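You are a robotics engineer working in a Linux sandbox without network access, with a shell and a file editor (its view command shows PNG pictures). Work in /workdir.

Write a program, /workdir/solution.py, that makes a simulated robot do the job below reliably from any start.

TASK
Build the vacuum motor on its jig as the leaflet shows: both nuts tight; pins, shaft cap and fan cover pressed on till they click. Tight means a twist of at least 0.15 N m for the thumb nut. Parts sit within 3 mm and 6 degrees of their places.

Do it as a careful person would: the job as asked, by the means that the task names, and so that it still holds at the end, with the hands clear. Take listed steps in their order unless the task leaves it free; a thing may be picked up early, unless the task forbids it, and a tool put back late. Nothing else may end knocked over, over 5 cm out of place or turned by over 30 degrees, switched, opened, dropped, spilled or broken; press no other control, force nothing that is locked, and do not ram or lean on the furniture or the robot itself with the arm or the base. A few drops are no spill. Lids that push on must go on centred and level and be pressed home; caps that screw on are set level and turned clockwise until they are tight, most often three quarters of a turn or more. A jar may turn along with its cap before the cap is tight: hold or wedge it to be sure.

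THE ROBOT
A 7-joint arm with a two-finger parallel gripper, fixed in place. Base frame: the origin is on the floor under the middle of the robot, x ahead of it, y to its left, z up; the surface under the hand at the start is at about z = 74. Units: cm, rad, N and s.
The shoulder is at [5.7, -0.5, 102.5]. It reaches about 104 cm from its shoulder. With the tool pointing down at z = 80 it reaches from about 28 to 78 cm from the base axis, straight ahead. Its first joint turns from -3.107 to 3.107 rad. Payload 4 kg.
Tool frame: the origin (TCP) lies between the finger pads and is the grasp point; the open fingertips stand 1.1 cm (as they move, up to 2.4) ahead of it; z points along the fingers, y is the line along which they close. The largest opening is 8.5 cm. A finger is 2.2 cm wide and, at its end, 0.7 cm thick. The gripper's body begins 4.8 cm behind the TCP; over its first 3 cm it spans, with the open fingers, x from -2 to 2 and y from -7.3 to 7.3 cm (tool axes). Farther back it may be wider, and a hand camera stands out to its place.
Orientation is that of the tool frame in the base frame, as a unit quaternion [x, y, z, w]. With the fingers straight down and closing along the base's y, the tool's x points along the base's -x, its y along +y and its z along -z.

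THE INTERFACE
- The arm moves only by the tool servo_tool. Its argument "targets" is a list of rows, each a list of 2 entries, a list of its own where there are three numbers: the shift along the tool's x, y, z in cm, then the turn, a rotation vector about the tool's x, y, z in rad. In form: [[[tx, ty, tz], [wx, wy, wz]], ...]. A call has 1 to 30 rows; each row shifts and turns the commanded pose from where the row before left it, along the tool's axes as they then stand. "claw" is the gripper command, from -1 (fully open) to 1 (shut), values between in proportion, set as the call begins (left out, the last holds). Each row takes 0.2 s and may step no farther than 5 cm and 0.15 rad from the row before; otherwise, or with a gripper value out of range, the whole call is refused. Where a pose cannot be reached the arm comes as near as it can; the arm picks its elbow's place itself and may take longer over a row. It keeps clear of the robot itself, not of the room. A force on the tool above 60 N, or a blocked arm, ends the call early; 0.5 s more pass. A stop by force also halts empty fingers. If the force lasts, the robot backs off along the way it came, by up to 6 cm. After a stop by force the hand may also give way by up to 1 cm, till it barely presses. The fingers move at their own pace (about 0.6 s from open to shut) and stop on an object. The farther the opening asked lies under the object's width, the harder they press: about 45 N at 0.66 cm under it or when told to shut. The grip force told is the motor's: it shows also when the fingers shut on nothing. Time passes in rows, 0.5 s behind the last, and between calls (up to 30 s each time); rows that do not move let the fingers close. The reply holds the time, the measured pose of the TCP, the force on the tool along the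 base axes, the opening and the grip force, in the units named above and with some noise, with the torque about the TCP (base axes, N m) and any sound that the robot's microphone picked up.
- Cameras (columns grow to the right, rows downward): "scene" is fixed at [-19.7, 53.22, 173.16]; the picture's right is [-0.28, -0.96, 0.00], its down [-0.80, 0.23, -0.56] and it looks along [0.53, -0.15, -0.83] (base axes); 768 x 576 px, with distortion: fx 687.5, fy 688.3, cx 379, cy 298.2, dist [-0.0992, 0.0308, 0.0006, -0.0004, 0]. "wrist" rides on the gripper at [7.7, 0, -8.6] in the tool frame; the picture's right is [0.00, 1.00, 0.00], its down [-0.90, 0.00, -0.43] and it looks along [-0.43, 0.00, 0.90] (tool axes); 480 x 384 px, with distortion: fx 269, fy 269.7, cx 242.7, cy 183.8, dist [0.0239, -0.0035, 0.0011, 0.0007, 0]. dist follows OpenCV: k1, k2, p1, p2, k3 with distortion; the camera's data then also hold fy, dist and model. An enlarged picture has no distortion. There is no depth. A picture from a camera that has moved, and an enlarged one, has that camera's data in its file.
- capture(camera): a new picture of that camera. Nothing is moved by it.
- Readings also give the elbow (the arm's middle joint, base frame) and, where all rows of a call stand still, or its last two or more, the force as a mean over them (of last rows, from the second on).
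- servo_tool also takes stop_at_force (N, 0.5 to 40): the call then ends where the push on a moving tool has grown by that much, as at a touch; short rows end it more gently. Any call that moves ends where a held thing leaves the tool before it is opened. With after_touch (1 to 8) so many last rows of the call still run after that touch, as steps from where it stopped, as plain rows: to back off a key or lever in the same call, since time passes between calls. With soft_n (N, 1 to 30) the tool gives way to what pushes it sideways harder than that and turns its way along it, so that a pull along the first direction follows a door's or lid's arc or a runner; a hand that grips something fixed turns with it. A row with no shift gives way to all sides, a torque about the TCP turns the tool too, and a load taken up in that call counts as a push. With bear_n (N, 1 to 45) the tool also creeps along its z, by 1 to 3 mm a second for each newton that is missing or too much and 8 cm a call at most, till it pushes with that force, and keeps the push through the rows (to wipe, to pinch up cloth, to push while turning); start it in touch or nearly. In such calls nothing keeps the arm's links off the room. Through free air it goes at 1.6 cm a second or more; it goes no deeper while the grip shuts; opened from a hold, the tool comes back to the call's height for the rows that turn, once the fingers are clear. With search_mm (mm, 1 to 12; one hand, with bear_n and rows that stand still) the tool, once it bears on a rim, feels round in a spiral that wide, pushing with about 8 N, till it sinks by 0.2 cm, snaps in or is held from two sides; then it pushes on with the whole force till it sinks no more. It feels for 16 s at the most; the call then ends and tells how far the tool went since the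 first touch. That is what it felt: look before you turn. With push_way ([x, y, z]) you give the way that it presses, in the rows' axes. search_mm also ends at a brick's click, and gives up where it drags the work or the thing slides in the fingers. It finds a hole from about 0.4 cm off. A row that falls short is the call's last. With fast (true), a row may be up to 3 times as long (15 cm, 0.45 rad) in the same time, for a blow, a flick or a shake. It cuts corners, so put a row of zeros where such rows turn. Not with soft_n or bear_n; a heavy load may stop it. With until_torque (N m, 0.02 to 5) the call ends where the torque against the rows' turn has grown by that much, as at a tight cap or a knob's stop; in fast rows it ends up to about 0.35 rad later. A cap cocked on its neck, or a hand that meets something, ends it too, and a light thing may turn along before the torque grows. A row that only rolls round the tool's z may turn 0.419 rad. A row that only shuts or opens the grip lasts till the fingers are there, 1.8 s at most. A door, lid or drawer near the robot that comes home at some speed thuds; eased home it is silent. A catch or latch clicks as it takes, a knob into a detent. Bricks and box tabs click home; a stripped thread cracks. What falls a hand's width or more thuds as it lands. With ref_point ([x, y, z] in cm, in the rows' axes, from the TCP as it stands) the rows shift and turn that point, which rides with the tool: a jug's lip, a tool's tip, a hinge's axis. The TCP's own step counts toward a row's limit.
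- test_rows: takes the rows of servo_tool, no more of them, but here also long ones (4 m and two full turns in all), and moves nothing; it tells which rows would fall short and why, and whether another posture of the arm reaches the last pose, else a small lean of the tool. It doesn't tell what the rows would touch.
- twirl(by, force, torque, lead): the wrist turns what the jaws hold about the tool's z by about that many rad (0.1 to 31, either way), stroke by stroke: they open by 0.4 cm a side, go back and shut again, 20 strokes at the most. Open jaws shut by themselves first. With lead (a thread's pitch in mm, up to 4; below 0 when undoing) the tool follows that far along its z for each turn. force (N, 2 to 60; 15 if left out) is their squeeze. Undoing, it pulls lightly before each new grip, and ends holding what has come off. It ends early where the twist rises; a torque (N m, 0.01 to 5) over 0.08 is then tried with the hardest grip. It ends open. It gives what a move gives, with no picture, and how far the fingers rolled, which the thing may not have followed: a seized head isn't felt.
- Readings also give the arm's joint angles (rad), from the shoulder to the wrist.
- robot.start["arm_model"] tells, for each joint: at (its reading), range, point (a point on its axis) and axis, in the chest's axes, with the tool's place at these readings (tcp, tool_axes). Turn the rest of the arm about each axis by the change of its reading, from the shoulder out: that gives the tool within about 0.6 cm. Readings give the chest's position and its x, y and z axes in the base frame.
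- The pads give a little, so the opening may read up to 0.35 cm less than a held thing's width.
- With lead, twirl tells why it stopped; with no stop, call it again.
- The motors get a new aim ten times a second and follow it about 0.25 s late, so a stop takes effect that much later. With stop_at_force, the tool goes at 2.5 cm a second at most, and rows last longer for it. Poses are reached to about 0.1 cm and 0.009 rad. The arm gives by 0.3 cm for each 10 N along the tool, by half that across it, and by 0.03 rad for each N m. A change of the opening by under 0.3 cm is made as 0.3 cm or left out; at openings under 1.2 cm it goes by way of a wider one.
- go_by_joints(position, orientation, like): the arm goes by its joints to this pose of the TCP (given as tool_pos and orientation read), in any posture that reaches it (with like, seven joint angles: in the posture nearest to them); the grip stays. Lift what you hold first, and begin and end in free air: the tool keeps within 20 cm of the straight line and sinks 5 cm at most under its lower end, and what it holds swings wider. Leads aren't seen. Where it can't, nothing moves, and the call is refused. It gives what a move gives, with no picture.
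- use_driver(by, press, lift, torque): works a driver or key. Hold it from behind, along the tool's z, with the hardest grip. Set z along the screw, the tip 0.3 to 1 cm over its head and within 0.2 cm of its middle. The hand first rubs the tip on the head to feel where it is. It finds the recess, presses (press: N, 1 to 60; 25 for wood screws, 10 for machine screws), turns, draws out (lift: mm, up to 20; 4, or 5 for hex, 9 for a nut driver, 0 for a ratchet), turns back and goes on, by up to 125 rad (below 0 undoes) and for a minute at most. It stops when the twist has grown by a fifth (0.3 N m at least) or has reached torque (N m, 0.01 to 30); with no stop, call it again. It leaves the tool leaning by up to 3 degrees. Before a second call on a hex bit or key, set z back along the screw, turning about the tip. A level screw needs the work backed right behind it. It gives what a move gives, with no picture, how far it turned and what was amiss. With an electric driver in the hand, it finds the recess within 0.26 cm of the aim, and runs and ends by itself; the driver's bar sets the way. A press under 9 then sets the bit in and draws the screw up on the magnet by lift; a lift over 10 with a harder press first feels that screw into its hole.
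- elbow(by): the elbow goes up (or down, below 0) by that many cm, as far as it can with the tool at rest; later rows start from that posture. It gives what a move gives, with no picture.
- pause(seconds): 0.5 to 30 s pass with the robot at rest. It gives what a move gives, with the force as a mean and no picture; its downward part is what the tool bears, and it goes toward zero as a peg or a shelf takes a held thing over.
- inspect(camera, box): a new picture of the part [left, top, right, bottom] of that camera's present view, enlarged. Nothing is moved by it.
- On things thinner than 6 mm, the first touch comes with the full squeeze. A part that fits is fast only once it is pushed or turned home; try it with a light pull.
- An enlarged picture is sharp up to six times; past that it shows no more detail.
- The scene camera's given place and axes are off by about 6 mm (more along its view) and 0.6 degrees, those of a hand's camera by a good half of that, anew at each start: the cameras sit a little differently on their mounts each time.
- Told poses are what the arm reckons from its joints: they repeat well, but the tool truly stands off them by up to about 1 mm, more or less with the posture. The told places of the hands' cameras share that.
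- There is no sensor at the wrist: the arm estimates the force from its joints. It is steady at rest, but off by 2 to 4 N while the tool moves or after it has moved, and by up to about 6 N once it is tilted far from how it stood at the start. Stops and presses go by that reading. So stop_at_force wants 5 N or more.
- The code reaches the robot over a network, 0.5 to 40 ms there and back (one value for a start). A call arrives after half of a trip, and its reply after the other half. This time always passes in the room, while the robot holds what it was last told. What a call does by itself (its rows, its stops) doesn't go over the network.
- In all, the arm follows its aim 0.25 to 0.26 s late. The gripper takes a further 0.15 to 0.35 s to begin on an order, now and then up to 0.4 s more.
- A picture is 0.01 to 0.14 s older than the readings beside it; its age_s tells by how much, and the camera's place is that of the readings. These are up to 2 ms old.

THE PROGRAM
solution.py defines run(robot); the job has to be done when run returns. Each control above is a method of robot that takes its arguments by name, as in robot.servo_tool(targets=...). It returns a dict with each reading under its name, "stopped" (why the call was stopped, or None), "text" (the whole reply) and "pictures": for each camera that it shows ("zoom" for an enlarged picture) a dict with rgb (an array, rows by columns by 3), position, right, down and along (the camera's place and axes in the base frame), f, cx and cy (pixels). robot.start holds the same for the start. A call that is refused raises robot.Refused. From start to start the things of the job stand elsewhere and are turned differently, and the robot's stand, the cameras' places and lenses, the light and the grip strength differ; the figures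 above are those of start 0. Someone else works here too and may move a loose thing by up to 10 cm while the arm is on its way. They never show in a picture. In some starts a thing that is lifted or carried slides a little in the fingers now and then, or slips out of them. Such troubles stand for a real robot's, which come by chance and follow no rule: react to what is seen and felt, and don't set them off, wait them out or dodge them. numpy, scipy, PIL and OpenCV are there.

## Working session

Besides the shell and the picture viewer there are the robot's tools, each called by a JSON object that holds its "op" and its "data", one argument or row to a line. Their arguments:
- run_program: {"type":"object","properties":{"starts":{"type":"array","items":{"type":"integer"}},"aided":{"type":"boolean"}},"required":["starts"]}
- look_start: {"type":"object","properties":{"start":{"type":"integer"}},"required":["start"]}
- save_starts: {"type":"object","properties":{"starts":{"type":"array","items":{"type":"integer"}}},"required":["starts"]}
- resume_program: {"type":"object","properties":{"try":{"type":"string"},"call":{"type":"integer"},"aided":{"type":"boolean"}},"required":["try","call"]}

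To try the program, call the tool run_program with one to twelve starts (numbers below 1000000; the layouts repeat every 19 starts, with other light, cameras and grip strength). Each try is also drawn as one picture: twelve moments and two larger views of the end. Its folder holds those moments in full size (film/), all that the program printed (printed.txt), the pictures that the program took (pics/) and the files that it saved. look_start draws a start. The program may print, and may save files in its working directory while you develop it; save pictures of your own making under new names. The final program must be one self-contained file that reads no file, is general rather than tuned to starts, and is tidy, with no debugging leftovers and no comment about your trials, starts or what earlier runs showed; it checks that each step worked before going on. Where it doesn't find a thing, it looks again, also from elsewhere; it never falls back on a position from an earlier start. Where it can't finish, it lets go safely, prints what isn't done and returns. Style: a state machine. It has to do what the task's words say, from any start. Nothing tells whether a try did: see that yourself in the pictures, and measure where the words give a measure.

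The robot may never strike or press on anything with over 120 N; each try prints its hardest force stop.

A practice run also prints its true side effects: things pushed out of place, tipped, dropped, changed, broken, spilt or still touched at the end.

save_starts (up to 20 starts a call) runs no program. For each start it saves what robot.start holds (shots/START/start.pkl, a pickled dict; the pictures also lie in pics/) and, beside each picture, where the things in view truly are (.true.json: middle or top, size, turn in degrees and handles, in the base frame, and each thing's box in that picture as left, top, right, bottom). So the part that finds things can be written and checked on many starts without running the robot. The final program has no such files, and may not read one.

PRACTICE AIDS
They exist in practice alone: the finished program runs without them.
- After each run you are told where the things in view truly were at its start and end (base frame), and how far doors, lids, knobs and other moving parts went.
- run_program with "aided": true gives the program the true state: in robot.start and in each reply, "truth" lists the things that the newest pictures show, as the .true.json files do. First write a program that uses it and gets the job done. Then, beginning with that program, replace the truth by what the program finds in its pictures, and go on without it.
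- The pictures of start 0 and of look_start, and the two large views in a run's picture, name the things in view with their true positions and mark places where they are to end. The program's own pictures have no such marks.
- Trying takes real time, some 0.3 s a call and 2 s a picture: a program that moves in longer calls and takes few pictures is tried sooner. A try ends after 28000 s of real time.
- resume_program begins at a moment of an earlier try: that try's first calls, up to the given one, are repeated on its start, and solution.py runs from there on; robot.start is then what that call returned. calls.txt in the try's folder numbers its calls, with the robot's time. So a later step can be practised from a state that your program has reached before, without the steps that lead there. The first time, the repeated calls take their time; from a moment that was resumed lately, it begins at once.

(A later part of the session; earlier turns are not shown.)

```bash
cd /workdir/dev; cat m1_geometry.py m2_shapes.py m3_parts.py
```

```text
"""Builds the vacuum motor on its jig, step by step as the leaflet shows.

Units are cm, rad and N. A pose is a 4 x 4 matrix; unless a name says otherwise it is in the base frame.
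"""
from functools import cached_property, lru_cache

import cv2
import numpy as np
from scipy import ndimage
from scipy.spatial.transform import Rotation

X, Y, Z = np.eye(3)


class Trouble(Exception):
    """A step did not go as it should; it may be tried again."""


# ---------------------------------------------------------------- poses

def turn(vector):
    return cv2.Rodrigues(np.asarray(vector, float))[0]


def pose(position=(0, 0, 0), axes=None):
    T = np.eye(4)
    T[:3, 3] = position
    if axes is not None:
        T[:3, :3] = axes
    return T


def shift(x=0.0, y=0.0, z=0.0):
    return pose((x, y, z))


def spin(axis, angle):
    return pose(axes=turn(np.asarray(axis, float) * angle))


def inverse(T):
    return pose(-T[:3, :3].T @ T[:3, 3], T[:3, :3].T)


def carry(T, points):
    return np.asarray(points, float) @ T[:3, :3].T + T[:3, 3]


def nudge(step):
    """The pose made of a shift (the first three numbers) and a rotation vector (the last three)."""
    return pose(step[:3], turn(step[3:]))


def step_of(T):
    return np.concatenate([T[:3, 3], Rotation.from_matrix(T[:3, :3]).as_rotvec()])


def unit(vector):
    return np.asarray(vector, float) / max(np.linalg.norm(vector), 1e-9)


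def wrap(angle, period=2 * np.pi):
    return (angle + period / 2) % period - period / 2


def heading(vector):
    return np.arctan2(vector[1], vector[0])


def level(angle):
    return np.array([np.cos(angle), np.sin(angle), 0.0])


def between(a, b):
    """The least rotation that takes direction a to direction b."""
    axis = np.cross(a, b)
    return turn(unit(axis) * np.arctan2(np.linalg.norm(axis), np.dot(a, b)))


def angle_between(a, b):
    return np.arctan2(np.linalg.norm(np.cross(a, b)), np.dot(a, b))


def apart(A, B):
    return np.linalg.norm(A[:3, 3] - B[:3, 3])


def hand_axes(yaw, pitch=0.0):
    """Fingers down with the camera toward yaw, then pitched so that they point toward the camera's side."""
    x = level(yaw)
    return np.column_stack([x, np.cross(-Z, x), -Z]) @ turn(Y * pitch)
from m1_geometry import *


# ---------------------------------------------------------------- shapes

class Round:
    """A cylinder, tube or cone along z. With top_radius the radius runs from radius at low to that at high."""

    def __init__(self, radius, low, high, colour=None, bore=0.0, at=(0.0, 0.0), top_radius=None):
        self.radius, self.low, self.high, self.colour, self.bore, self.at = radius, low, high, colour, bore, at
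        self.slope = 0.0 if top_radius is None else (top_radius - radius) / (high - low)

    def distance(self, points):
        r = np.hypot(points[..., 0] - self.at[0], points[..., 1] - self.at[1])
        z = points[..., 2]
        side = (r - self.radius - self.slope * (z - self.low)) / np.hypot(1.0, self.slope)
        if self.bore:
            side = np.maximum(side, self.bore - r)
        return corner_distance(side, np.maximum(self.low - z, z - self.high))

    def skin(self):
        """Points spread over its outside."""
        heights = np.linspace(self.low, self.high, 2 + int((self.high - self.low) / 0.8))
        rings = [(self.radius + self.slope * (z - self.low), z) for z in heights]
        rings += [(r, z) for radius, z in (rings[0], rings[-1]) for r in np.arange(self.bore + 0.01, radius, 1.0)]
        return np.vstack([circle(r, z, self.at, 4 * int(3 + 1.5 * r))[:, :3] for r, z in rings])


class Box:
    """A box between the given limits, with its upright corners rounded."""

    def __init__(self, xs, ys, zs, colour=None, corner=0.0):
        limits = np.sort(np.array([xs, ys, zs], float), axis=1)
        self.middle, self.half = limits.mean(1), (limits[:, 1] - limits[:, 0]) / 2
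        self.colour, self.corner = colour, corner

    def distance(self, points):
        over = np.abs(points - self.middle) - self.half
        side = corner_distance(over[..., 0] + self.corner, over[..., 1] + self.corner) - self.corner
        return corner_distance(side, over[..., 2])

    def skin(self, spacing=0.8):
        """Points spread over its outside."""
        grid = np.stack(np.meshgrid(*[np.linspace(-1, 1, 2 + int(2 * h / spacing)) for h in self.half]), -1)
        points = grid[np.abs(grid).max(-1) == 1] * self.half
        core = np.clip(points[:, :2], self.corner - self.half[:2], self.half[:2] - self.corner)
        out = points[:, :2] - core
        points[:, :2] = core + out * np.minimum(1, self.corner / (np.linalg.norm(out, axis=1)[:, None] + 1e-9))
        return self.middle + points


def corner_distance(a, b):
    return np.hypot(np.maximum(a, 0), np.maximum(b, 0)) + np.minimum(np.maximum(a, b), 0)


def distance_to(solids, points):
    """Signed distance from each point to the nearest of the solids."""
    return np.min([solid.distance(points) for solid in solids], axis=0)


def circle(radius, z, at=(0.0, 0.0), count=None, arc=(0.0, 2 * np.pi)):
    """Edge samples, one to a row: a point and the edge's direction there."""
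    count = count or int(np.clip(radius * 16, 20, 64))
    a = arc[0] + np.arange(count) / count * (arc[1] - arc[0])
    c, s = np.cos(a), np.sin(a)
    return np.column_stack([at[0] + radius * c, at[1] + radius * s, np.full(count, z), -s, c, np.zeros(count)])


def line(start, end, count=None):
    start, end = np.array(start, float), np.array(end, float)
    count = count or int(np.clip(np.linalg.norm(end - start) * 4, 5, 24))
    along = ((np.arange(count) + 0.5) / count)[:, None]
    return np.hstack([start + along * (end - start), np.tile(unit(end - start), (count, 1))])


def rectangle(xs, ys, z, corner=0.0):
    """The straight parts of a level rectangle's sides."""
    (x0, x1), (y0, y1) = sorted(xs), sorted(ys)
    return np.vstack([line((x0 + corner, y, z), (x1 - corner, y, z)) for y in (y0, y1)]
                     + [line((x, y0 + corner, z), (x, y1 - corner, z)) for x in (x0, x1)])


def both_ways(edges):
    """The edges and their copy half a turn round z."""
    edges = np.vstack(edges)
    return np.vstack([edges, edges * [-1, -1, 1, -1, -1, 1]])


def placed(T, edges):
    return np.hstack([carry(T, edges[:, :3]), edges[:, 3:] @ T[:3, :3].T])


def flanks(cylinder, eye):
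    """The two straight outlines of a cylinder as it is seen from eye."""
    offset = eye[:2] - cylinder.at
    half = np.arccos(min(1.0, cylinder.radius / max(np.linalg.norm(offset), 1e-6)))
    sides = [np.append(cylinder.at, 0) + cylinder.radius * level(heading(offset) + s * half) for s in (-1, 1)]
    return np.vstack([line(p + Z * cylinder.low, p + Z * cylinder.high, 10) for p in sides])
from m2_shapes import *


# ---------------------------------------------------------------- the things on the bench

UPRIGHT, LYING, INVERTED = np.eye(4), spin(Y, np.pi / 2), spin(Y, np.pi)


class Kind:
    """A thing's shape, with its origin on its axis at its foot as the leaflet shows it.

    solids: what it is made of. paint: colour patches on it. edges: what a picture shows of it.
    barrels: its cylinders whose straight outlines show. period: the turn about z after which it looks the same
    (0 for a round thing). rests: the ways in which it may lie, the usual one first.
    """

    def __init__(self, name, solids, edges, paint=(), barrels=(), period=0.0, rests=(UPRIGHT,)):
        self.name, self.solids, self.paint, self.period = name, list(solids), list(paint), period
        self.edges = np.vstack(edges)
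        self.barrels = [self.solids[k] for k in barrels]
        self.skin = np.vstack([solid.skin() for solid in self.solids])
        self.middle = (self.skin.min(0) + self.skin.max(0)) / 2
        self.radius = np.linalg.norm(self.skin - self.middle, axis=1).max()
        self.height = self.skin[:, 2].max()
        self.rests = [self.settled(rest) for rest in rests]

    def settled(self, rest):
        """The rest's pose over a floor at z = 0, with the thing's middle above the origin."""
        x, y, _ = carry(rest, self.middle)
        return shift(-x, -y, -carry(rest, self.skin)[:, 2].min()) @ rest

    def outline(self, eye):
        return np.vstack([self.edges] + [flanks(barrel, eye) for barrel in self.barrels])


class Thing:
    """One thing of a kind, where it was last seen or put."""

    def __init__(self, kind, place):
        self.kind, self.pose = kind, place

    @property
    def middle(self):
        return carry(self.pose, self.kind.middle)

    @property
    def skin(self):
        return carry(self.pose, self.kind.skin)

    def distance(self, points):
        return distance_to(self.kind.solids, carry(inverse(self.pose), points))


class Assembly:
    """Things that move as one, taken as a kind whose own frame is the base frame."""

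    def __init__(self, things):
        self.solids = list(things)
        self.skin = np.vstack([thing.skin for thing in things])
        self.middle = (self.skin.min(0) + self.skin.max(0)) / 2
        self.radius = np.linalg.norm(self.skin - self.middle, axis=1).max()

    def outline(self, eye):
        return np.vstack([placed(thing.pose, thing.kind.outline(carry(inverse(thing.pose), eye)))
                          for thing in self.solids])


def hole(radius, z, at=(0.0, 0.0)):
    return Round(radius, z - 0.1, z + 0.01, "dark", at=at)


PLATE_TOP = 1.4
JIG_PIN = np.array([3.1, -2.9])
ROD = np.array([0.0, 3.5])
PIN_HOLE = np.array([4.7, 0.0])
SCREWS = [(a * 7.8, b * 5.3) for a in (-1, 1) for b in (-1, 1)]
VENTS = [4.7 * level(a)[:2] for a in np.radians([-45, -15, 15, 45])]
SOCKET = np.array([4.71, 0.0])
SIDES = (-1, 1)

JIG = Kind(
    "jig",
    [Box((-9, 9), (-6.5, 6.5), (0, PLATE_TOP), "pale", 0.6)]
    + [Round(0.28, PLATE_TOP, 2.6, at=s * JIG_PIN) for s in SIDES],
    [rectangle((-8.98, 8.98), (-6.48, 6.48), 1.34, 1.0)] + [circle(0.2, PLATE_TOP, at, 12) for at in SCREWS],
    barrels=(1, 2), period=np.pi)

STAND = Kind(
    "stand",
    [Box((-7, 7), (-2.2, 2.2), (0, 3.15), "dim", 0.3), Box((-8, 8), (-2.2, 2.2), (0, 0.3), None, 0.3)],
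    [rectangle((-7, 7), (-2.19, 2.19), 3.15, 0.4), circle(1.25, 3.13, SOCKET, 40),
     circle(0.22, 3.13, (-5.6, 0), 14), circle(0.22, 3.13, (-1.2, 0), 14)],
    paint=[hole(1.2, 3.15, SOCKET)], period=2 * np.pi)

LEAFLET = Kind(
    "leaflet",
    [Box((-21.1, 21.1), (0, 30), (-0.2, 0), "pale")],
    [rectangle((-21.1, 21.1), (0, 30), 0)] + [line((-20, y, 0), (20, y, 0)) for y in (0.8, 9.5, 18.3, 27.0)],
    period=2 * np.pi, rests=(spin(X, np.radians(60)),))

FRAME = Kind(
    "end frame",
    [Round(0.24, 5.2, 11.6, at=s * ROD) for s in SIDES] + [Round(0.5, 0.6, 5.2, at=s * ROD) for s in SIDES]
    + [Box((s * 2.2, s * 5.5), (-1.04, 1.04), (0, 4.16), "dim") for s in SIDES]
    + [Box((-5.68, 5.68), (-4.58, 4.58), (0, 0.6), "dim", 2.9), Round(1.75, 0, 1.52, "dim", bore=1.32)],
    [both_ways([line((-2.7, 4.58, 0.6), (2.7, 4.58, 0.6), 12), circle(0.313, 0.6, JIG_PIN),
                circle(0.675, 0.6, (2.9, 2.7)), rectangle((2.21, 5.51), (-1.04, 1.04), 4.16),
                circle(0.23, 4.16, PIN_HOLE, 12), circle(0.5, 5.2, ROD, 12), circle(0.145, 11.7, ROD, 8)]),
     circle(1.757, 1.52), circle(1.327, 1.52)],
    barrels=(0, 1, 2, 3), period=np.pi)

BEARING = Kind(
    "bearing",
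    [Round(1.235, 0, 0.8, "pale", bore=0.41)],
    [circle(radius, z, count=32) for radius, z in ((1.075, 0.81), (0.656, 0.81), (0.417, 0.72), (1.235, 0.76))],
    paint=[Round(1.075, -0.01, 0.81, "red", bore=0.656), Round(0.4, 0.1, 0.7, "dark")])

STATOR = Kind(
    "stator",
    [Box((-2.9, 2.9), (-4.15, 4.15), (0.8, 3.76), "dim", 1.7), Round(2.9, 0, 4.6, bore=2.2, at=(0, 0))],
    [both_ways([line((2.9, -2.3, 3.77), (2.9, 2.3, 3.77), 14), line((-1, 4.15, 3.77), (1, 4.15, 3.77), 8),
                circle(1.7, 3.77, (1.2, 2.45), 8, (0.2, 1.4)), circle(1.7, 3.77, (-1.2, 2.45), 8, (1.75, 2.95)),
                circle(0.286, 3.73, ROD), circle(2.15, 3.73, count=10, arc=(-0.4, 0.4))])],
    paint=[Round(2.1, 3.7, 3.8, "dark")]
    + [Round(0.35, 4.0, 4.62, "warm", at=s * 2.58 * level(a)[:2]) for s in SIDES for a in np.linspace(0.8, 2.34, 9)],
    period=np.pi)

ROTOR = Kind(
    "rotor",
    [Round(0.4, 0, 1.18, "pale"), Round(1.19, 1.38, 3.33, "warm"), Round(1.98, 4.55, 7.5, "dim"),
     Round(0.6, 8.9, 9.55, "pale"), Round(0.4, 9.55, 13.8, "pale"), Round(0.6, 1.18, 1.38),
     Round(1.1, 3.33, 4.55, "warm", top_radius=1.75), Round(1.8, 7.5, 8.6, "warm", top_radius=1.5),
     Round(1.5, 8.6, 8.9, top_radius=0.7)],
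    [circle(0.36, 0, count=14), circle(1.19, 1.42), circle(1.19, 3.33), circle(1.98, 4.55), circle(1.98, 7.5),
     circle(0.6, 9.55, count=14), circle(0.36, 13.83, count=14)],
    barrels=(0, 1, 2, 3, 4), rests=(LYING,))

HOLDER = Kind(
    "brush holder",
    [Box((-2.7, 0.93), (-0.7, 0.7), (0, 1.4), "warm"), Box((0.93, 2.39), (-1, 1), (0, 1.37), "dark", 0.15),
     Box((-3.41, -2.7), (-0.5, 0.5), (0.2, 1.2), "dim")],
    [rectangle((-2.7, 0.935), (-0.7, 0.7), 1.41, 0.1), rectangle((0.935, 2.39), (-0.995, 0.995), 1.37, 0.2),
     rectangle((-3.41, -2.7), (-0.5, 0.5), 1.2, 0.1), circle(0.267, 1.38)],
    paint=[hole(0.3, 1.4)], period=2 * np.pi)

PIN = Kind(
    "lock pin",
    [Round(0.59, 1.5, 2.59, "red"), Round(0.197, 0.15, 1.5, "red"), Round(0.05, 0, 0.15, "red", top_radius=0.197)],
    [circle(0.59, 1.5), circle(0.55, 2.59), circle(0.08, 0, count=8)],
    barrels=(0, 1), rests=(LYING,))

BRACKET = Kind(
    "fan bracket",
    [Round(6.39, 1.59, 1.78, "dim"), Round(5.91, 1.78, 2.08, "dim", bore=0.69),
     Round(1.77, 2.08, 2.94, "dim", bore=1.32), Box((-2.9, 2.9), (-4.2, 4.2), (0, 1.59), None, 1.7)],
    [circle(6.395, 1.78), circle(1.773, 2.95), circle(1.322, 2.9), circle(0.69, 2.3),
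     both_ways([circle(0.272, 2.09, ROD, 14)] + [circle(0.371, 2.09, at, 12) for at in VENTS])],
    paint=[hole(0.65, 2.3)] + [Round(0.37, 2.0, 2.1, "hole", at=s * at) for s in SIDES for at in VENTS],
    period=np.pi)

NUT = Kind(
    "thumb nut",
    [Round(1.07, 0.8, 1.65, "warm", bore=0.27), Round(0.61, 0, 0.8, "warm", bore=0.27)],
    [circle(1.072, 1.64, count=32), circle(0.273, 1.64), circle(0.613, 0)],
    paint=[Round(0.27, 0.05, 1.6, "dark")], barrels=(0, 1))

SPACER = Kind(
    "spacer",
    [Round(0.85, 0, 0.95, "warm", bore=0.42)],
    [circle(0.85, 0.94, count=32), circle(0.425, 0.93), circle(0.85, 0.05)],
    paint=[Round(0.42, 0.1, 0.9, "dark")], barrels=(0,))

IMPELLER = Kind(
    "impeller",
    [Round(5.49, 0, 1.0, "pale", bore=1.53), Round(1.78, 1.0, 2.11, bore=1.53), Round(1.53, 0, 0.25, bore=0.42)],
    [circle(5.49, 1.01), circle(1.533, 2.11, count=40), circle(1.78, 2.11), circle(0.42, 0.22)],
    paint=[hole(0.42, 0.25)])

COLLAR = Kind(
    "collar",
    [Round(0.74, 0.17, 0.87, "pale", bore=0.42), Round(1.19, 0, 0.17, "pale", bore=0.42)],
    [circle(1.194, 0.16, count=32), circle(0.428, 0.86), circle(0.73, 0.86)],
    paint=[Round(0.42, 0.1, 0.8, "dark")], barrels=(0,))

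CAP = Kind(
    "shaft cap",
    [Round(0.7, 0, 1.8, "warm"), Round(0.7, 1.8, 2.0, "warm", top_radius=0.51)],
    [circle(0.698, 0), circle(0.42, 0), circle(0.51, 2.0), circle(0.698, 1.8)],
    barrels=(0,), rests=(LYING, UPRIGHT))

COVER = Kind(
    "fan cover",
    [Round(6.3, 0, 3.45, bore=2.0), Round(6.15, 3.45, 4.25, "pale", bore=2.0, top_radius=2.3),
     Round(2.17, 4.2, 5.47, bore=1.98)],
    [circle(6.25, 3.5), circle(1.983, 5.5, count=48), circle(2.17, 5.45)],
    paint=[hole(1.6, 5.0)])

SEAL = Kind(
    "inlet seal",
    [Round(2.89, 0.05, 0.92, "blue", bore=2.24)],
    [circle(2.894, 0.9), circle(2.242, 0.9), circle(2.894, 0.12), circle(2.242, 0.12)])
```

```bash
cd /workdir/dev; cat m4_vision.py m5_finder.py
```

```text
from m3_parts import *


# ---------------------------------------------------------------- pictures and how a shape is fitted to them

def ramp(value, low, high):
    return np.clip((value - low) / (high - low), 0.0, 1.0)


def eye_of(data):
    axes = Rotation.from_matrix(np.column_stack([data["right"], data["down"], data["along"]])).as_matrix()
    return pose(data["position"], axes)


class Picture:
    """An undistorted picture with the pose of its camera (x right, y down, z along the view).

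    hand is the gripper as it stood at that moment, for it may hide things.
    """

    def __init__(self, data, eye, hand=None):
        self.rgb, self.f = data["rgb"], data["f"]
        self.centre = np.array([data["cx"], data["cy"]])
        self.size = np.array(self.rgb.shape[1::-1])
        self.eye, self.hand = eye, hand
        self.tone = cv2.GaussianBlur(np.log(self.rgb.astype(np.float32) + 25), (0, 0), 0.8)
        self.grains = {}

    def project(self, points):
        seen = (points - self.eye[:3, 3]) @ self.eye[:3, :3]
        return self.centre + self.f * seen[..., :2] / np.maximum(seen[..., 2:], 0.5)

    def inside(self, pixels, margin=2):
        near = np.abs(pixels - (self.size - 1) / 2) <= (self.size - 1) / 2 - margin
        return near[..., 0] & near[..., 1]

    def scale(self, point):
        """Pixels to the cm at that point."""
        return self.f / max((point - self.eye[:3, 3]) @ self.eye[:3, 2], 0.5)

    def read(self, layer, pixels, outside=0.0):
        """The layer's values at the pixels."""
        index = np.rint(pixels).astype(np.int32)
        values = layer[np.clip(index[..., 1], 0, self.size[1] - 1), np.clip(index[..., 0], 0, self.size[0] - 1)]
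        return np.where(self.inside(pixels, 0), values, outside)

    def normals(self, points, directions):
        along = self.project(points + 0.01 * directions) - self.project(points)
        along /= np.maximum(np.linalg.norm(along, axis=-1, keepdims=True), 1e-9)
        return along[..., ::-1] * [1, -1]

    def grain(self, blur):
        """Edges as complex numbers: the size tells how clear one is, the angle is twice that of its normal."""
        blur = 1.5 ** round(np.log(max(blur, 0.7)) / np.log(1.5))
        if blur not in self.grains:
            tone = cv2.GaussianBlur(self.tone, (0, 0), blur)
            slope = (cv2.Sobel(tone, -1, 1, 0) + 1j * cv2.Sobel(tone, -1, 0, 1)) * (np.hypot(blur, 1.0) / 8)
            field = (slope ** 2).sum(2)
            self.grains[blur] = (field / (np.abs(field) + 0.09 ** 2)).astype(np.complex64)
        return self.grains[blur]

    def agreement(self, pixels, normals, blur):
        """How well edges with these normals lie at the pixels, from -1 to 1."""
        return (self.read(self.grain(blur), pixels) * (normals[..., 0] - 1j * normals[..., 1]) ** 2).real

    @cached_property
    def colours(self):
        """How much each pixel is of each named colour, from 0 to 1."""
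        red, green, blue = np.moveaxis(np.log(cv2.GaussianBlur(self.rgb.astype(np.float32), (0, 0), 0.8) + 10), 2, 0)
        warm, cold, light = red - green, blue - green, np.maximum(np.maximum(red, green), blue)
        shades = {"mat": ramp(-warm, 0.14, 0.28) * ramp(-cold, 0.0, 0.1),
                  "red": ramp(warm, 0.25, 0.5) * ramp(warm + 2 * cold, -0.2, 0.2),
                  "blue": ramp(cold, 0.15, 0.35) * ramp(-warm, 0.15, 0.35),
                  "dark": ramp(np.percentile(light, 70) - light, 0.5, 1.1)}
        shades["warm"] = ramp(warm - cold, 0.25, 0.6) * (1 - shades["red"])
        shades["dim"] = 1 - np.max([shades[name] for name in ("mat", "red", "blue", "warm")], axis=0)
        shades["pale"] = shades["dim"] * (1 - shades["dark"])
        shades["hole"] = np.maximum(shades["mat"], shades["dark"])
        return shades

    def edge_offsets(self, pixels, normals, reach):
        """How far along each normal the likeliest edge lies within reach (pixels), and how clear it is (0 to 1)."""
        count = int(np.ceil(reach)) + 2
        steps = np.arange(-count, count + 1.0)
        spots = pixels[:, None] + steps[:, None] * normals[:, None]
        side = normals[:, None, ::-1] * [1, -1]
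        profile = sum(cv2.remap(self.tone, (spots + k * side).astype(np.float32), None, cv2.INTER_LINEAR,
                                borderMode=cv2.BORDER_REPLICATE) for k in (-1.5, 0.0, 1.5)) / 3
        slope = np.linalg.norm(profile[:, 2:] - profile[:, :-2], axis=2) / 2
        before, here, after = slope[:, :-2], slope[:, 1:-1], slope[:, 2:]
        clear = np.where((here >= before) & (here > after), here ** 2 / (here ** 2 + 0.045 ** 2), 0.0)
        best = np.argmax(clear * here ** 0.3 * np.exp(-(steps[2:-2] / reach) ** 2), axis=1)
        pick = np.arange(len(pixels)), best
        fine = 0.5 * (before[pick] - after[pick]) / np.minimum(before[pick] - 2 * here[pick] + after[pick], -1e-9)
        return steps[2:-2][best] + np.clip(fine, -0.5, 0.5), clear[pick]


def in_sight(points, eye, things):
    """Which points none of the things hides from eye."""
    way = eye - points
    length = np.linalg.norm(way, axis=1)[:, None]
    rays = points[:, None] + (np.minimum(0.12 * 1.14 ** np.arange(42), length - 4.0) / length)[..., None] * way[:, None]
    hidden = np.zeros(rays.shape[:2], bool)
    for thing in things:
        near = np.linalg.norm(rays - thing.middle, axis=2) < thing.kind.radius
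        if near.any():
            hidden[near] |= thing.distance(rays[near]) < -0.035
    return ~hidden.any(1)


def shown_edges(thing, picture, others=()):
    """The edge samples of the thing, in its own frame, that the picture should show."""
    eye = picture.eye[:3, 3]
    edges = thing.kind.outline(carry(inverse(thing.pose), eye))
    rays = edges[:, :3] - carry(inverse(thing.pose), eye)
    edges = edges[np.abs((rays * edges[:, 3:]).sum(1)) < 0.97 * np.linalg.norm(rays, axis=1)]
    edges = edges[picture.inside(picture.project(carry(thing.pose, edges[:, :3])), 3)]
    screens = [thing] + [other for other in list(others) + [picture.hand] if other not in (None, thing)]
    return edges[in_sight(carry(thing.pose, edges[:, :3]), eye, screens)]


def misfits(picture, place, edges, reach):
    """For edge samples at that place: the points, how far the picture's edges lie off them (cm), how that changes
    as a point moves, and how clear the edges are. reach is in cm."""
    points = carry(place, edges[:, :3])
    pixels, normals = picture.project(points), picture.normals(points, edges[:, 3:] @ place[:3, :3].T)
    scale = picture.scale(points.mean(0))
    offsets, clear = picture.edge_offsets(pixels, normals, np.clip(reach * scale, 1.5, 30))
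    depth = (points - picture.eye[:3, 3]) @ picture.eye[:3, 2]
    slopes = np.column_stack([picture.f * normals, -((pixels - picture.centre) * normals).sum(1)])
    slopes = slopes @ picture.eye[:3, :3].T / (depth[:, None] * scale)
    return points, offsets / scale, slopes, clear * picture.inside(pixels)


def trust(picture, point, offsets, clear, reach):
    """Weights for misfits, which fall off as they grow beyond what reach allows."""
    return clear / (1 + (offsets / max(reach / 2.5, 0.7 / picture.scale(point))) ** 2) ** 2


def seek(thing, views, spread, about):
    """The step, drawn within the spread, that lays the thing's edges best on those of the pictures."""
    dice, best, width = np.random.default_rng(0), np.zeros(6), np.array(spread, float)
    size = max(np.max(width[:3]), np.max(width[3:]) * thing.kind.radius * 0.6)
    while size > 0.08:
        steps = np.vstack([best, best + dice.normal(size=(700, 6)) * width])
        scores = -0.006 * ((steps / spread) ** 2).sum(1)
        turns = Rotation.from_rotvec(steps[:, 3:]).as_matrix()
        for picture, edges in views:
            edges = edges[::1 + len(edges) // 120]
            points = carry(thing.pose, edges[:, :3])
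            moved = np.einsum("kij,nj->kni", turns, carry(inverse(about), points)) + steps[:, None, :3]
            normals = picture.normals(points, edges[:, 3:] @ thing.pose[:3, :3].T)
            blur = min(0.2 * size, 0.15 * thing.kind.radius) * picture.scale(thing.middle)
            scores += picture.agreement(picture.project(carry(about, moved)), normals, blur).mean(1) / len(views)
        best, width, size = steps[np.argmax(scores)], width * 0.45, size * 0.45
    return best


def fit(thing, pictures, spread, others=(), about=None):
    """Fits the thing to the pictures. Gives its pose and the share of its edges that the pictures bear out.

    spread tells how far it may be off: shifts along and turns round the axes of the pose about, which is the
    thing's middle with the base's axes unless it is given.
    """
    spread = np.maximum(spread, 1e-4)
    about = pose(thing.middle) if about is None else about

    def views_at(place):
        views = [(picture, shown_edges(Thing(thing.kind, place), picture, screens)) for picture in pictures]
        return [view for view in views if len(view[1]) >= 12]

    def place_of(step):
        return about @ nudge(step) @ inverse(about) @ thing.pose

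    screens = [other for other in others if other is not thing]
    views = views_at(thing.pose)
    if not views:
        return thing.pose, 0.0
    step = seek(thing, views, spread, about)
    views = views_at(place_of(step))
    for reach in (0.2, 0.15, 0.12, 0.09, 0.07, 0.06):
        matrix, pull = np.diag(spread ** -2.0), -step / spread ** 2
        for picture, edges in views:
            points, offsets, slopes, clear = misfits(picture, place_of(step), edges, reach)
            slopes = slopes @ about[:3, :3]
            rows = np.hstack([slopes, np.cross(carry(inverse(about), points) - step[:3], slopes)])
            noise = 0.05 + 1.0 / picture.scale(thing.middle)
            weighted = rows.T * trust(picture, thing.middle, offsets, clear, reach) / noise ** 2
            matrix, pull = matrix + weighted @ rows, pull + weighted @ offsets
        step = step + np.linalg.solve(matrix, pull)
    return place_of(step), support(place_of(step), views)


def support(place, views):
    """The share of the edges in the views that lie on clear edges of the pictures."""
    shares = []
    for picture, edges in views:
        points = carry(place, edges[:, :3])
        normals = picture.normals(points, edges[:, 3:] @ place[:3, :3].T)
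        shares.append(picture.agreement(picture.project(points), normals, 0.025 * picture.scale(points.mean(0))))
    return float(np.concatenate(shares).mean()) if shares else 0.0


def fit_mount(thing, pictures, others):
    """Fits a level thing and the camera's place on the hand together; gives the thing's pose and the camera's error."""
    eyes, step = [picture.eye for picture in pictures], np.zeros(12)
    spread = np.array([2.0, 2.0, 1.0, 0.002, 0.002, 0.1, 0.4, 0.4, 0.4, 0.008, 0.008, 0.008])
    about, place = pose(thing.middle), thing.pose
    for slack, reach in ((0.5, 0.1), (0.1, 0.1), (0.0, 0.1), (0.0, 0.08), (0.0, 0.06), (0.0, 0.06)):
        matrix, pull = np.diag(spread ** -2.0), -step / spread ** 2
        for picture in pictures:
            seen = Thing(thing.kind, place)
            if slack:
                seen.pose, _ = fit(seen, [picture], slack * np.array([1, 1, 0.5, 0.02, 0.02, 0.06]), others=())
            edges = shown_edges(seen, picture, [other for other in others if other is not thing])
            points, offsets, slopes, clear = misfits(picture, seen.pose, edges, reach)
            weights = trust(picture, thing.middle, offsets, clear, reach) / 0.06 ** 2
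            offsets = offsets + (slopes * (points - carry(place, edges[:, :3]))).sum(1)
            own = slopes @ picture.eye[:3, :3]
            rows = np.hstack([slopes, np.cross(points - about[:3, 3], slopes),
                              -own, -np.cross(carry(inverse(picture.eye), points), own)])
            matrix, pull = matrix + rows.T * weights @ rows, pull + rows.T * weights @ offsets
        step = step + np.linalg.solve(matrix, pull)
        place = about @ nudge(step[:6]) @ inverse(about) @ thing.pose
        for picture, eye in zip(pictures, eyes):
            picture.eye = eye @ nudge(step[6:])
    return place, nudge(step[6:])
from m4_vision import *


# ---------------------------------------------------------------- finding things

class Likeness:
    """What a thing looks like from above in one of its rests: spots of each colour, spots beside it, and edges."""

    def __init__(self, kind, rest):
        self.kind, self.rest = kind, rest
        self.cell = np.clip(kind.radius / 22, 0.07, 0.3)
        span = np.arange(-kind.radius - 1, kind.radius + 1, self.cell)
        heights = np.arange(carry(rest, kind.skin)[:, 2].max() + 0.005, 0, -0.07)
        grid = np.stack(np.meshgrid(span, span, heights, indexing="ij"), -1)
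        own = carry(inverse(rest), grid)
        shapes = kind.paint + kind.solids
        within = np.stack([shape.distance(own) <= 0.03 for shape in shapes], -1)
        covered, first = within.any((2, 3)), within.any(3).argmax(2)
        rows, columns = np.indices(first.shape)
        tops = grid[rows, columns, first]
        names = np.array([shape.colour or "" for shape in shapes])[within[rows, columns, first].argmax(2)]
        self.spots = {}
        for name in sorted(set(names[covered]) - {""}):
            depth = ndimage.distance_transform_edt(covered & (names == name))
            if depth.max() * self.cell >= 0.2:
                self.spots[name] = thinned(tops[depth >= min(0.6 * depth.max(), 0.5 / self.cell)], 20)
        gap, nearest = ndimage.distance_transform_edt(~covered, return_indices=True)
        beside = np.dstack([tops[..., :2], tops[nearest[0], nearest[1], 2] * 0.7])
        self.beside = thinned(beside[np.abs(gap * self.cell - 0.6) < self.cell], 24)
        eye = np.array([0.01, 0.0, 500.0])
        edges = kind.outline(carry(inverse(rest), eye))
        edges = thinned(edges[in_sight(carry(rest, edges[:, :3]), eye, [Thing(kind, rest)])], 60)
        self.edges = placed(rest, edges)
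        self.edges = self.edges[np.abs(self.edges[:, 5]) < 0.7]
        self.pace = np.clip(kind.radius / 9, 0.2, 0.7)
        period = kind.period if abs(rest[2, 2]) > 0.99 else 2 * np.pi
        self.yaws = np.linspace(0, period, 1 + int(period * min(kind.radius / self.pace / 1.6, 5)))[:-1 if period else 1]

    def colouring(self, picture, places, beside=True):
        """How well the picture's colours suit the thing at each of the places (poses of the floor under it)."""
        def share(name, spots):
            points = np.einsum("kij,nj->kni", places[:, :3, :3], spots) + places[:, None, :3, 3]
            return picture.read(picture.colours[name], picture.project(points), 0.6).mean(1)

        shares = [share(name, spots) + 0.05 for name, spots in self.spots.items()]
        return np.prod(shares, axis=0) ** (1 / len(shares)) * (ramp(share("mat", self.beside), 0.1, 0.6) if beside else 1)

    def scan(self, picture, floor, shelf):
        """The likeliest places in one picture, with their scores: on the mat, or on top of the thing shelf."""
        rays = (np.array([(0, 0), (1, 0), (0, 1), (1, 1)]) * picture.size - picture.centre) / picture.f
        rays = np.column_stack([rays, np.ones(4)]) @ picture.eye[:3, :3].T
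        seen = picture.eye[:3, 3] + rays * ((floor - picture.eye[2, 3]) / np.minimum(rays[:, 2], -0.4))[:, None]
        seen, beside = (shelf.skin, False) if shelf else (seen, True)
        xs, ys = (np.arange(seen[:, k].min(), seen[:, k].max(), self.pace) for k in (0, 1))
        grid = np.stack(np.meshgrid(xs, ys, [floor]), -1).reshape(-1, 3)
        grid = grid[picture.inside(picture.project(grid + Z * self.edges[:, 2].mean()), 6)]
        grid = grid[shelf.distance(grid) < 0.1] if shelf else grid
        for name, spots in self.spots.items():
            grid = grid[self.has_near(picture, name, grid, spots)]
        if not len(grid):
            return []
        best = []
        for yaw in self.yaws:
            places = np.tile(spin(Z, yaw), (len(grid), 1, 1))
            places[:, :3, 3] = grid
            scores = self.colouring(picture, places, beside)
            places, scores = places[scores > 0.25], scores[scores > 0.25]
            if len(places):
                points = carry(spin(Z, yaw), self.edges[:, :3]) + places[:, None, :3, 3]
                normals = picture.normals(points[len(points) // 2], carry(spin(Z, yaw), self.edges[:, 3:]))
                blur = 0.5 * self.pace * picture.scale(grid.mean(0))
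                pixels = picture.project(points)
                shown = np.maximum(picture.inside(pixels).mean(1), 0.4)
                scores = scores * picture.agreement(pixels, normals, blur).mean(1) / shown ** 0.6
                best += [(scores[k], places[k]) for k in np.argsort(-scores)[:25] if scores[k] > 0.06]
        return best

    def has_near(self, picture, name, grid, spots):
        """Whether that colour shows near enough to each grid point for the thing to be there."""
        size = 2 * int(np.linalg.norm(spots[:, :2], axis=1).min() * picture.scale(grid.mean(0)) + 2) + 1 if len(grid) else 1
        layer = cv2.dilate(picture.colours[name].astype(np.float32), np.ones((min(size, 201),) * 2, np.uint8))
        return picture.read(layer, picture.project(grid + Z * spots[:, 2].mean())) > 0.3


def thinned(rows, count):
    return rows[np.unique(np.linspace(0, len(rows) - 1, count).astype(int))] if len(rows) else rows


@lru_cache(None)
def likeness_of(kind, index):
    return Likeness(kind, kind.rests[index])


def sightings(kind, pictures, floor, others=(), rests=(0,), shelf=None, most=6):
    """Where the pictures seem to show a thing of that kind, best first, as pairs of a score and a thing."""
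    guesses = [(score, place, likeness_of(kind, index)) for index in rests for picture in pictures
               for score, place in likeness_of(kind, index).scan(picture, floor, shelf)]
    tried, found = [], []
    for _, place, likeness in sorted(guesses, key=lambda guess: -guess[0]):
        thing = Thing(kind, place @ likeness.rest)
        if len(tried) == most:
            break
        if any(apart(place, old) < 0.5 * kind.radius and same is likeness for old, same in tried):
            continue
        if any(overlap(thing, other) for other in others):
            continue
        tried.append((place, likeness))
        shots = best_shots(thing, pictures)
        yaw = 0.15 * (len(likeness.yaws) > 1)
        thing.pose, borne = fit(thing, shots, (0.4, 0.4, 0.03, 0, 0, yaw), others)
        under = (thing.pose @ inverse(likeness.rest))[None]
        found.append((borne * max(likeness.colouring(shot, under, not shelf)[0] for shot in shots), thing))
    return sorted(found, key=lambda pair: -pair[0])


def overlap(one, other):
    """Whether two things would stand in each other, so that one of them can't be there."""
    if np.linalg.norm(one.middle - other.middle) > one.kind.radius + other.kind.radius:
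        return False
    small, large = sorted((one, other), key=lambda thing: thing.kind.radius)
    return np.mean(large.distance(small.skin) < 0.05) > 0.3 or np.linalg.norm(one.middle - other.middle) < 1.0


def best_shots(thing, pictures):
    """The one or two pictures that show the most of the thing, and from most nearly above."""
    def merit(picture):
        way = picture.eye[:3, 3] - thing.middle
        return picture.inside(picture.project(thing.skin)).mean() + 0.3 * unit(way)[2]

    ranked = sorted(pictures, key=merit, reverse=True)
    return [picture for picture in ranked[:2] if merit(picture) > merit(ranked[0]) - 0.15]
```

```bash
cd /workdir/dev; cat m6_hand.py m7_arm.py
```

```text
from m5_finder import *


# ---------------------------------------------------------------- the hand's shape and the arm's reach

SHOULDER = np.array([6.0, 0.0, 102.5])
UPPER_ARM, FOREARM, WRIST = 42.1, 31.4, 30.95
WIDEST = 8.52
PAD = 1.1


def tip_of(opening):
    """How far the fingertips stand ahead of the TCP."""
    return np.sqrt(5.715 ** 2 - (opening / 2 - 0.49) ** 2) - 3.28


def tip_corners(opening):
    return np.array([(x, s * (opening / 2 + y), tip_of(opening)) for x in (-PAD, PAD) for y in (0, 0.7) for s in SIDES])


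def hand_at(tool, opening):
    return Thing(hand_kind(round(float(opening), 1)), tool)


@lru_cache(None)
def hand_kind(opening):
    """The gripper in the tool frame; what lies farther from the fingertips has more of a margin round it."""
    gap, tip = opening / 2, tip_of(opening)
    finger = [(PAD, gap, gap + 0.7, tip - 3.75, tip), (0.7, gap, gap + 1.35, tip - 3.9, tip - 0.62),
              (1.4, gap, gap + 3.0, tip - 6.1, tip - 3.8), (1.5, gap + 1.5, 7.1, -9.0, tip - 4.6)]
    solids = [Box((-x, x), (s * y0, s * y1), (z0, z1)) for x, y0, y1, z0, z1 in finger for s in SIDES]
    solids += [Box((-2.0, 2.0), (-5.5, 5.5), (-10.2, max(tip - 6.0, -4.8))),
               Box((-5.9, 0), (-2.1, 2.1), (-12.5, -7.9)), Box((6.0, 10.5), (-2.8, 2.8), (-14.0, -7.7)),
               Box((0, 8.4), (-5.0, 5.0), (-17.2, -13.2)), Round(4.1, -14, -10.0), Round(5.2, -36, -14)]
    return Kind("hand", solids, [np.zeros((0, 6))])


def tool_at(joints):
    """The tool's pose at these joint angles, to within a cm or so."""
    upper = turn(Z * joints[0]) @ turn(Y * joints[1])
    fore = upper @ turn(-Z * joints[2]) @ turn(Y * joints[3])
    axes = fore @ turn(-Z * joints[4]) @ turn(Y * joints[5]) @ turn(Z * (np.pi - joints[6]))
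    return pose(SHOULDER + UPPER_ARM * upper[:, 2] + FOREARM * fore[:, 2] + WRIST * axes[:, 2], axes)


def joints_for(tool, like=np.zeros(7)):
    """The joint angles for the pose with the elbow up, and with the wrist turned the way nearest to like."""
    way = wrist_of(tool) - SHOULDER
    length = np.linalg.norm(way)
    raised = np.arccos(np.clip((UPPER_ARM ** 2 + length ** 2 - FOREARM ** 2) / (2 * UPPER_ARM * length), -1, 1))
    folded = np.arccos(np.clip((length ** 2 - UPPER_ARM ** 2 - FOREARM ** 2) / (2 * UPPER_ARM * FOREARM), -1, 1))
    bearing, leaning = heading(way), np.arccos(way[2] / length) - raised
    x, _, z = tool[:3, :3].T @ turn(Z * bearing) @ turn(Y * (leaning + folded))
    swing = like[4] + wrap(-heading(z) - like[4], np.pi)
    bend = np.arctan2(z @ level(-swing), z[2])
    roll = like[6] + wrap(np.pi - heading(x @ turn(-Z * swing) @ turn(Y * bend)) - like[6])
    return np.array([bearing, leaning, 0.0, folded, swing, bend, roll])


def wrist_of(tool):
    return tool[:3, 3] - WRIST * tool[:3, 2]


def slack(joints):
    """How near the arm is to a limit of its joints; below 0 it is beyond one."""
    return min(joints[3] - 0.32, 2.38 - joints[3], 1.9 - abs(joints[5]), 2.7 - abs(joints[6]))


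def raised(tool, height):
    """The pose that much higher, drawn toward the robot and leant outward as far as the arm's joints ask."""
    tool = shift(z=height) @ tool
    for _ in range(12):
        way = wrist_of(tool) - SHOULDER
        over = np.linalg.norm(way[:2]) - np.sqrt(72.6 ** 2 - way[2] ** 2)
        tool = pose(-max(over, 0.0) * level(heading(way))) @ tool
        if joints_for(tool)[5] < 1.92:
            break
        tool = pose(tool[:3, 3], turn(0.05 * np.cross(level(heading(way)), Z)) @ tool[:3, :3])
    return tool


def gap_between(one, others, most):
    """The least distance between one thing and the others, or most where it is more than that."""
    skin = one.skin
    for other in others:
        if one.distance(other.middle) < other.kind.radius + most:
            near = skin[np.linalg.norm(skin - other.middle, axis=1) < other.kind.radius + most]
            if len(near):
                most = min(most, other.distance(near).min())
            if most > 0 and other.kind.radius < 10:
                most = min(most, one.distance(other.skin).min())
            if most <= 0:
                break
    return most


def clearance(tool, opening, things, floor, most=0.5):
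    """How far hand and forearm keep from the things; below 0 where they touch them or the floor."""
    hand, (bearing, leaning) = hand_at(tool, opening), joints_for(tool)[:2]
    if hand.skin[:, 2].min() < floor + 0.05:
        return -1.0
    elbow = SHOULDER + UPPER_ARM * (np.sin(leaning) * level(bearing) + np.cos(leaning) * Z)
    forearm = np.linspace(wrist_of(tool), elbow, 9)
    for thing in things:
        if thing.middle[2] + thing.kind.radius > forearm[:, 2].min() - 7:
            most = min(most, thing.distance(forearm).min() - 6.0)
    return gap_between(hand, things, most)


def joint_path(start, first, goal, last):
    """Poses and joint angles from start to goal, a row apart, as the joints turn evenly from first to last."""
    misses = [step_of(inverse(tool_at(joints)) @ tool) for tool, joints in ((start, first), (goal, last))]
    rough = [tool_at(joints) for joints in np.linspace(first, last, 7)]
    rows = max(max(np.linalg.norm(step[:3]) / 4.7, np.linalg.norm(step[3:]) / 0.143)
               for step in (step_of(inverse(a) @ b) for a, b in zip(rough, rough[1:])))
    count = 2 + int(6 * rows)
    angles = np.linspace(first, last, count)
    return [tool_at(joints) @ nudge(miss) for joints, miss in zip(angles, np.linspace(*misses, count))], angles


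def straight_path(start, goal, pace=4.0, turn_pace=0.13):
    """Poses on the straight line from start to goal, no more than a row apart."""
    step = step_of(inverse(start) @ goal)
    count = 1 + int(max(np.linalg.norm(step[:3]) / pace, np.linalg.norm(step[3:]) / turn_pace))
    return [start @ nudge(step * k / count) for k in range(1, count + 1)]


def rows_through(poses):
    return [row for a, b in zip(poses, poses[1:]) if not np.allclose(a, b, atol=0.005)
            for row in straight_path(a, b, 4.95, 0.149)] or poses[-1:]
from m6_hand import *


# ---------------------------------------------------------------- the robot

STILL = [[0.0, 0.0, 0.0], [0.0, 0.0, 0.0]]


class Dropped(Trouble):
    """What the fingers held is no longer between them."""


class Arm:
    """Moves the tool and takes pictures with the hand's camera."""

    def __init__(self, robot):
        self.robot = robot
        self.lens = robot.start["pictures"]["wrist"]
        self.drift = np.zeros(6)
        self.mounts, self.mount_error = [], np.eye(4)
        self.held, self.held_width, self.clicks = None, 0.0, 0
        self.pose = self.aim = self.reply = None
        self.note(robot.start)
        self.mount = inverse(self.told) @ eye_of(self.lens)

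    def note(self, reply, doubt=1.0):
        """Takes in a reply. The pose that the motors aim at is reckoned from the rows; doubt tells how far that
        reckoning gives way to the measured pose, which the joints' friction scatters."""
        before = self.pose
        self.clicks += reply is not self.reply and reply.get("heard") in ("snap", "click")
        self.reply, self.opening, self.joints = reply, reply["opening"], np.array(reply["joint angles"])
        self.told = pose(reply["tool_pos"], Rotation.from_quat(reply["orientation"]).as_matrix())
        self.pose = pose(self.told[:3, 3] + self.drift[:3], turn(self.drift[3:]) @ self.told[:3, :3])
        off = step_of(inverse(self.aim) @ self.pose) if doubt < 1 else None
        near = doubt < 1 and np.linalg.norm(off[:3]) < 0.3 and np.linalg.norm(off[3:]) < 0.025
        self.aim = self.aim @ nudge(doubt * off) if near else self.pose
        if self.held:
            self.held.pose = self.pose @ inverse(before) @ self.held.pose
            if self.opening < self.held_width - min(0.6, 0.55 * self.held_width):
                name, self.held = self.held.kind.name, None
                raise Dropped(f"the {name} left the fingers")
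        return reply

    def run(self, path, rest=1, **options):
        """Goes through the poses, and tells why it stopped short of the last one, if it did."""
        path = path + path[-1:] * rest
        for first in range(0, len(path), 30):
            part = path[first:first + 30]
            steps = [step_of(inverse(a) @ b) for a, b in zip([self.aim] + part, part)]
            reply = self.robot.servo_tool(targets=[[step[:3].tolist(), step[3:].tolist()] for step in steps], **options)
            self.aim = part[-1]
            if self.note(reply, 1.0 if reply["stopped"] else 0.3)["stopped"]:
                return reply["stopped"]
        return None

    def move(self, goal, within=0.4, pace=4.0, **options):
        """Goes straight to the goal, and again where it ends too far off."""
        for _ in range(3):
            stopped = self.run(straight_path(self.aim, goal, pace), **options)
            if stopped or apart(self.pose, goal) < within:
                return stopped
        return None

    def swing(self, goal, joints):
        """Goes to the goal by the joints, into that posture."""
        axes = Rotation.from_matrix(turn(-self.drift[3:]) @ goal[:3, :3]).as_quat()
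        try:
            reply = self.robot.go_by_joints(position=(goal[:3, 3] - self.drift[:3]).tolist(), orientation=axes.tolist(),
                                            like=joints.tolist())
        except self.robot.Refused:
            return "refused"
        self.aim = goal
        return self.note(reply, 1.0 if reply["stopped"] else 0.3)["stopped"]

    def feel(self, way, force, pace=0.5):
        """Goes along way (a shift in the base frame) till the push has grown by force; tells whether it did."""
        return bool(self.run(straight_path(self.aim, pose(way) @ self.aim, pace), stop_at_force=force))

    def creep(self, way, pace=0.1):
        """Moves the motors' aim by way (a shift in the base frame), whether the tool can follow or not."""
        count = int(np.ceil(np.linalg.norm(way) / pace - 0.01))
        row = [(self.pose[:3, :3].T @ way / count).tolist(), STILL[1]]
        return self.note(self.robot.servo_tool(targets=[row] * count))

    def bear(self, way, force, seconds, **options):
        """Pushes along the direction way with that force."""
        way = (self.pose[:3, :3].T @ way).tolist()
        rows = [STILL] * int(seconds / 0.2)
        return self.note(self.robot.servo_tool(targets=rows, bear_n=force, push_way=way, **options))

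    def open_to(self, opening):
        self.held = None
        self.note(self.robot.servo_tool(targets=[STILL], claw=float(np.clip(1 - 2 * opening / WIDEST, -1, 1))), 0.0)

    def rise(self, height):
        return self.move(raised(self.aim, height), within=1.0)

    def picture(self, points=None, box=(0, 0, 480, 384)):
        """A picture, enlarged round the points or to the box."""
        if points is not None:
            seen = carry(inverse(self.pose @ self.mount @ self.mount_error), points)
            pixels = [self.lens["cx"], self.lens["cy"]] + self.lens["f"] * seen[:, :2] / np.maximum(seen[:, 2:], 1)
            size = np.array(self.lens["rgb"].shape[1::-1])
            low, high = np.clip(pixels.min(0), 0, size), np.clip(pixels.max(0), 0, size)
            half = size * np.clip(((high - low) / size).max(), 1 / 6, 1) / 2
            middle = np.clip((low + high) / 2, half, size - half)
            box = np.concatenate([middle - half, middle + half])
        data = self.robot.inspect(camera="wrist", box=[int(round(edge)) for edge in box])["pictures"]["zoom"]
        eye = eye_of(data)
        if self.mounts is not None:
            self.mounts.append(step_of(inverse(self.told @ self.mount) @ eye))
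        tool = eye @ inverse(self.mount)
        self.drift = np.concatenate([tool[:3, 3] - self.told[:3, 3], step_of(tool @ inverse(self.told))[3:]])
        self.note(self.reply, 0.0)
        return Picture(data, eye @ self.mount_error, hand_at(self.pose, self.opening))

    def picture_of(self, thing, margin=0.8):
        return self.picture(np.vstack([thing.skin + s * margin * axis for s in SIDES for axis in (X, Y, Z)]))

    def settle_mount(self, error):
        """Fixes the camera's told place on the tool as the mean of those seen, and how its true place differs."""
        self.mount, self.mounts, self.mount_error = self.mount @ nudge(np.mean(self.mounts, axis=0)), None, error

    def view_pose(self, point, distance, yaw, slant):
        """The tool's pose that shows the point in the free upper half of the picture.

        The camera is on the hand's side toward yaw and looks that way, slant from straight down."""
        ray = turn(Y * 0.2) @ self.mount[:3, 2]
        axes = hand_axes(yaw, slant + angle_between(ray, Z))
        return pose(point - axes @ (self.mount[:3, 3] + distance * ray), axes)
```

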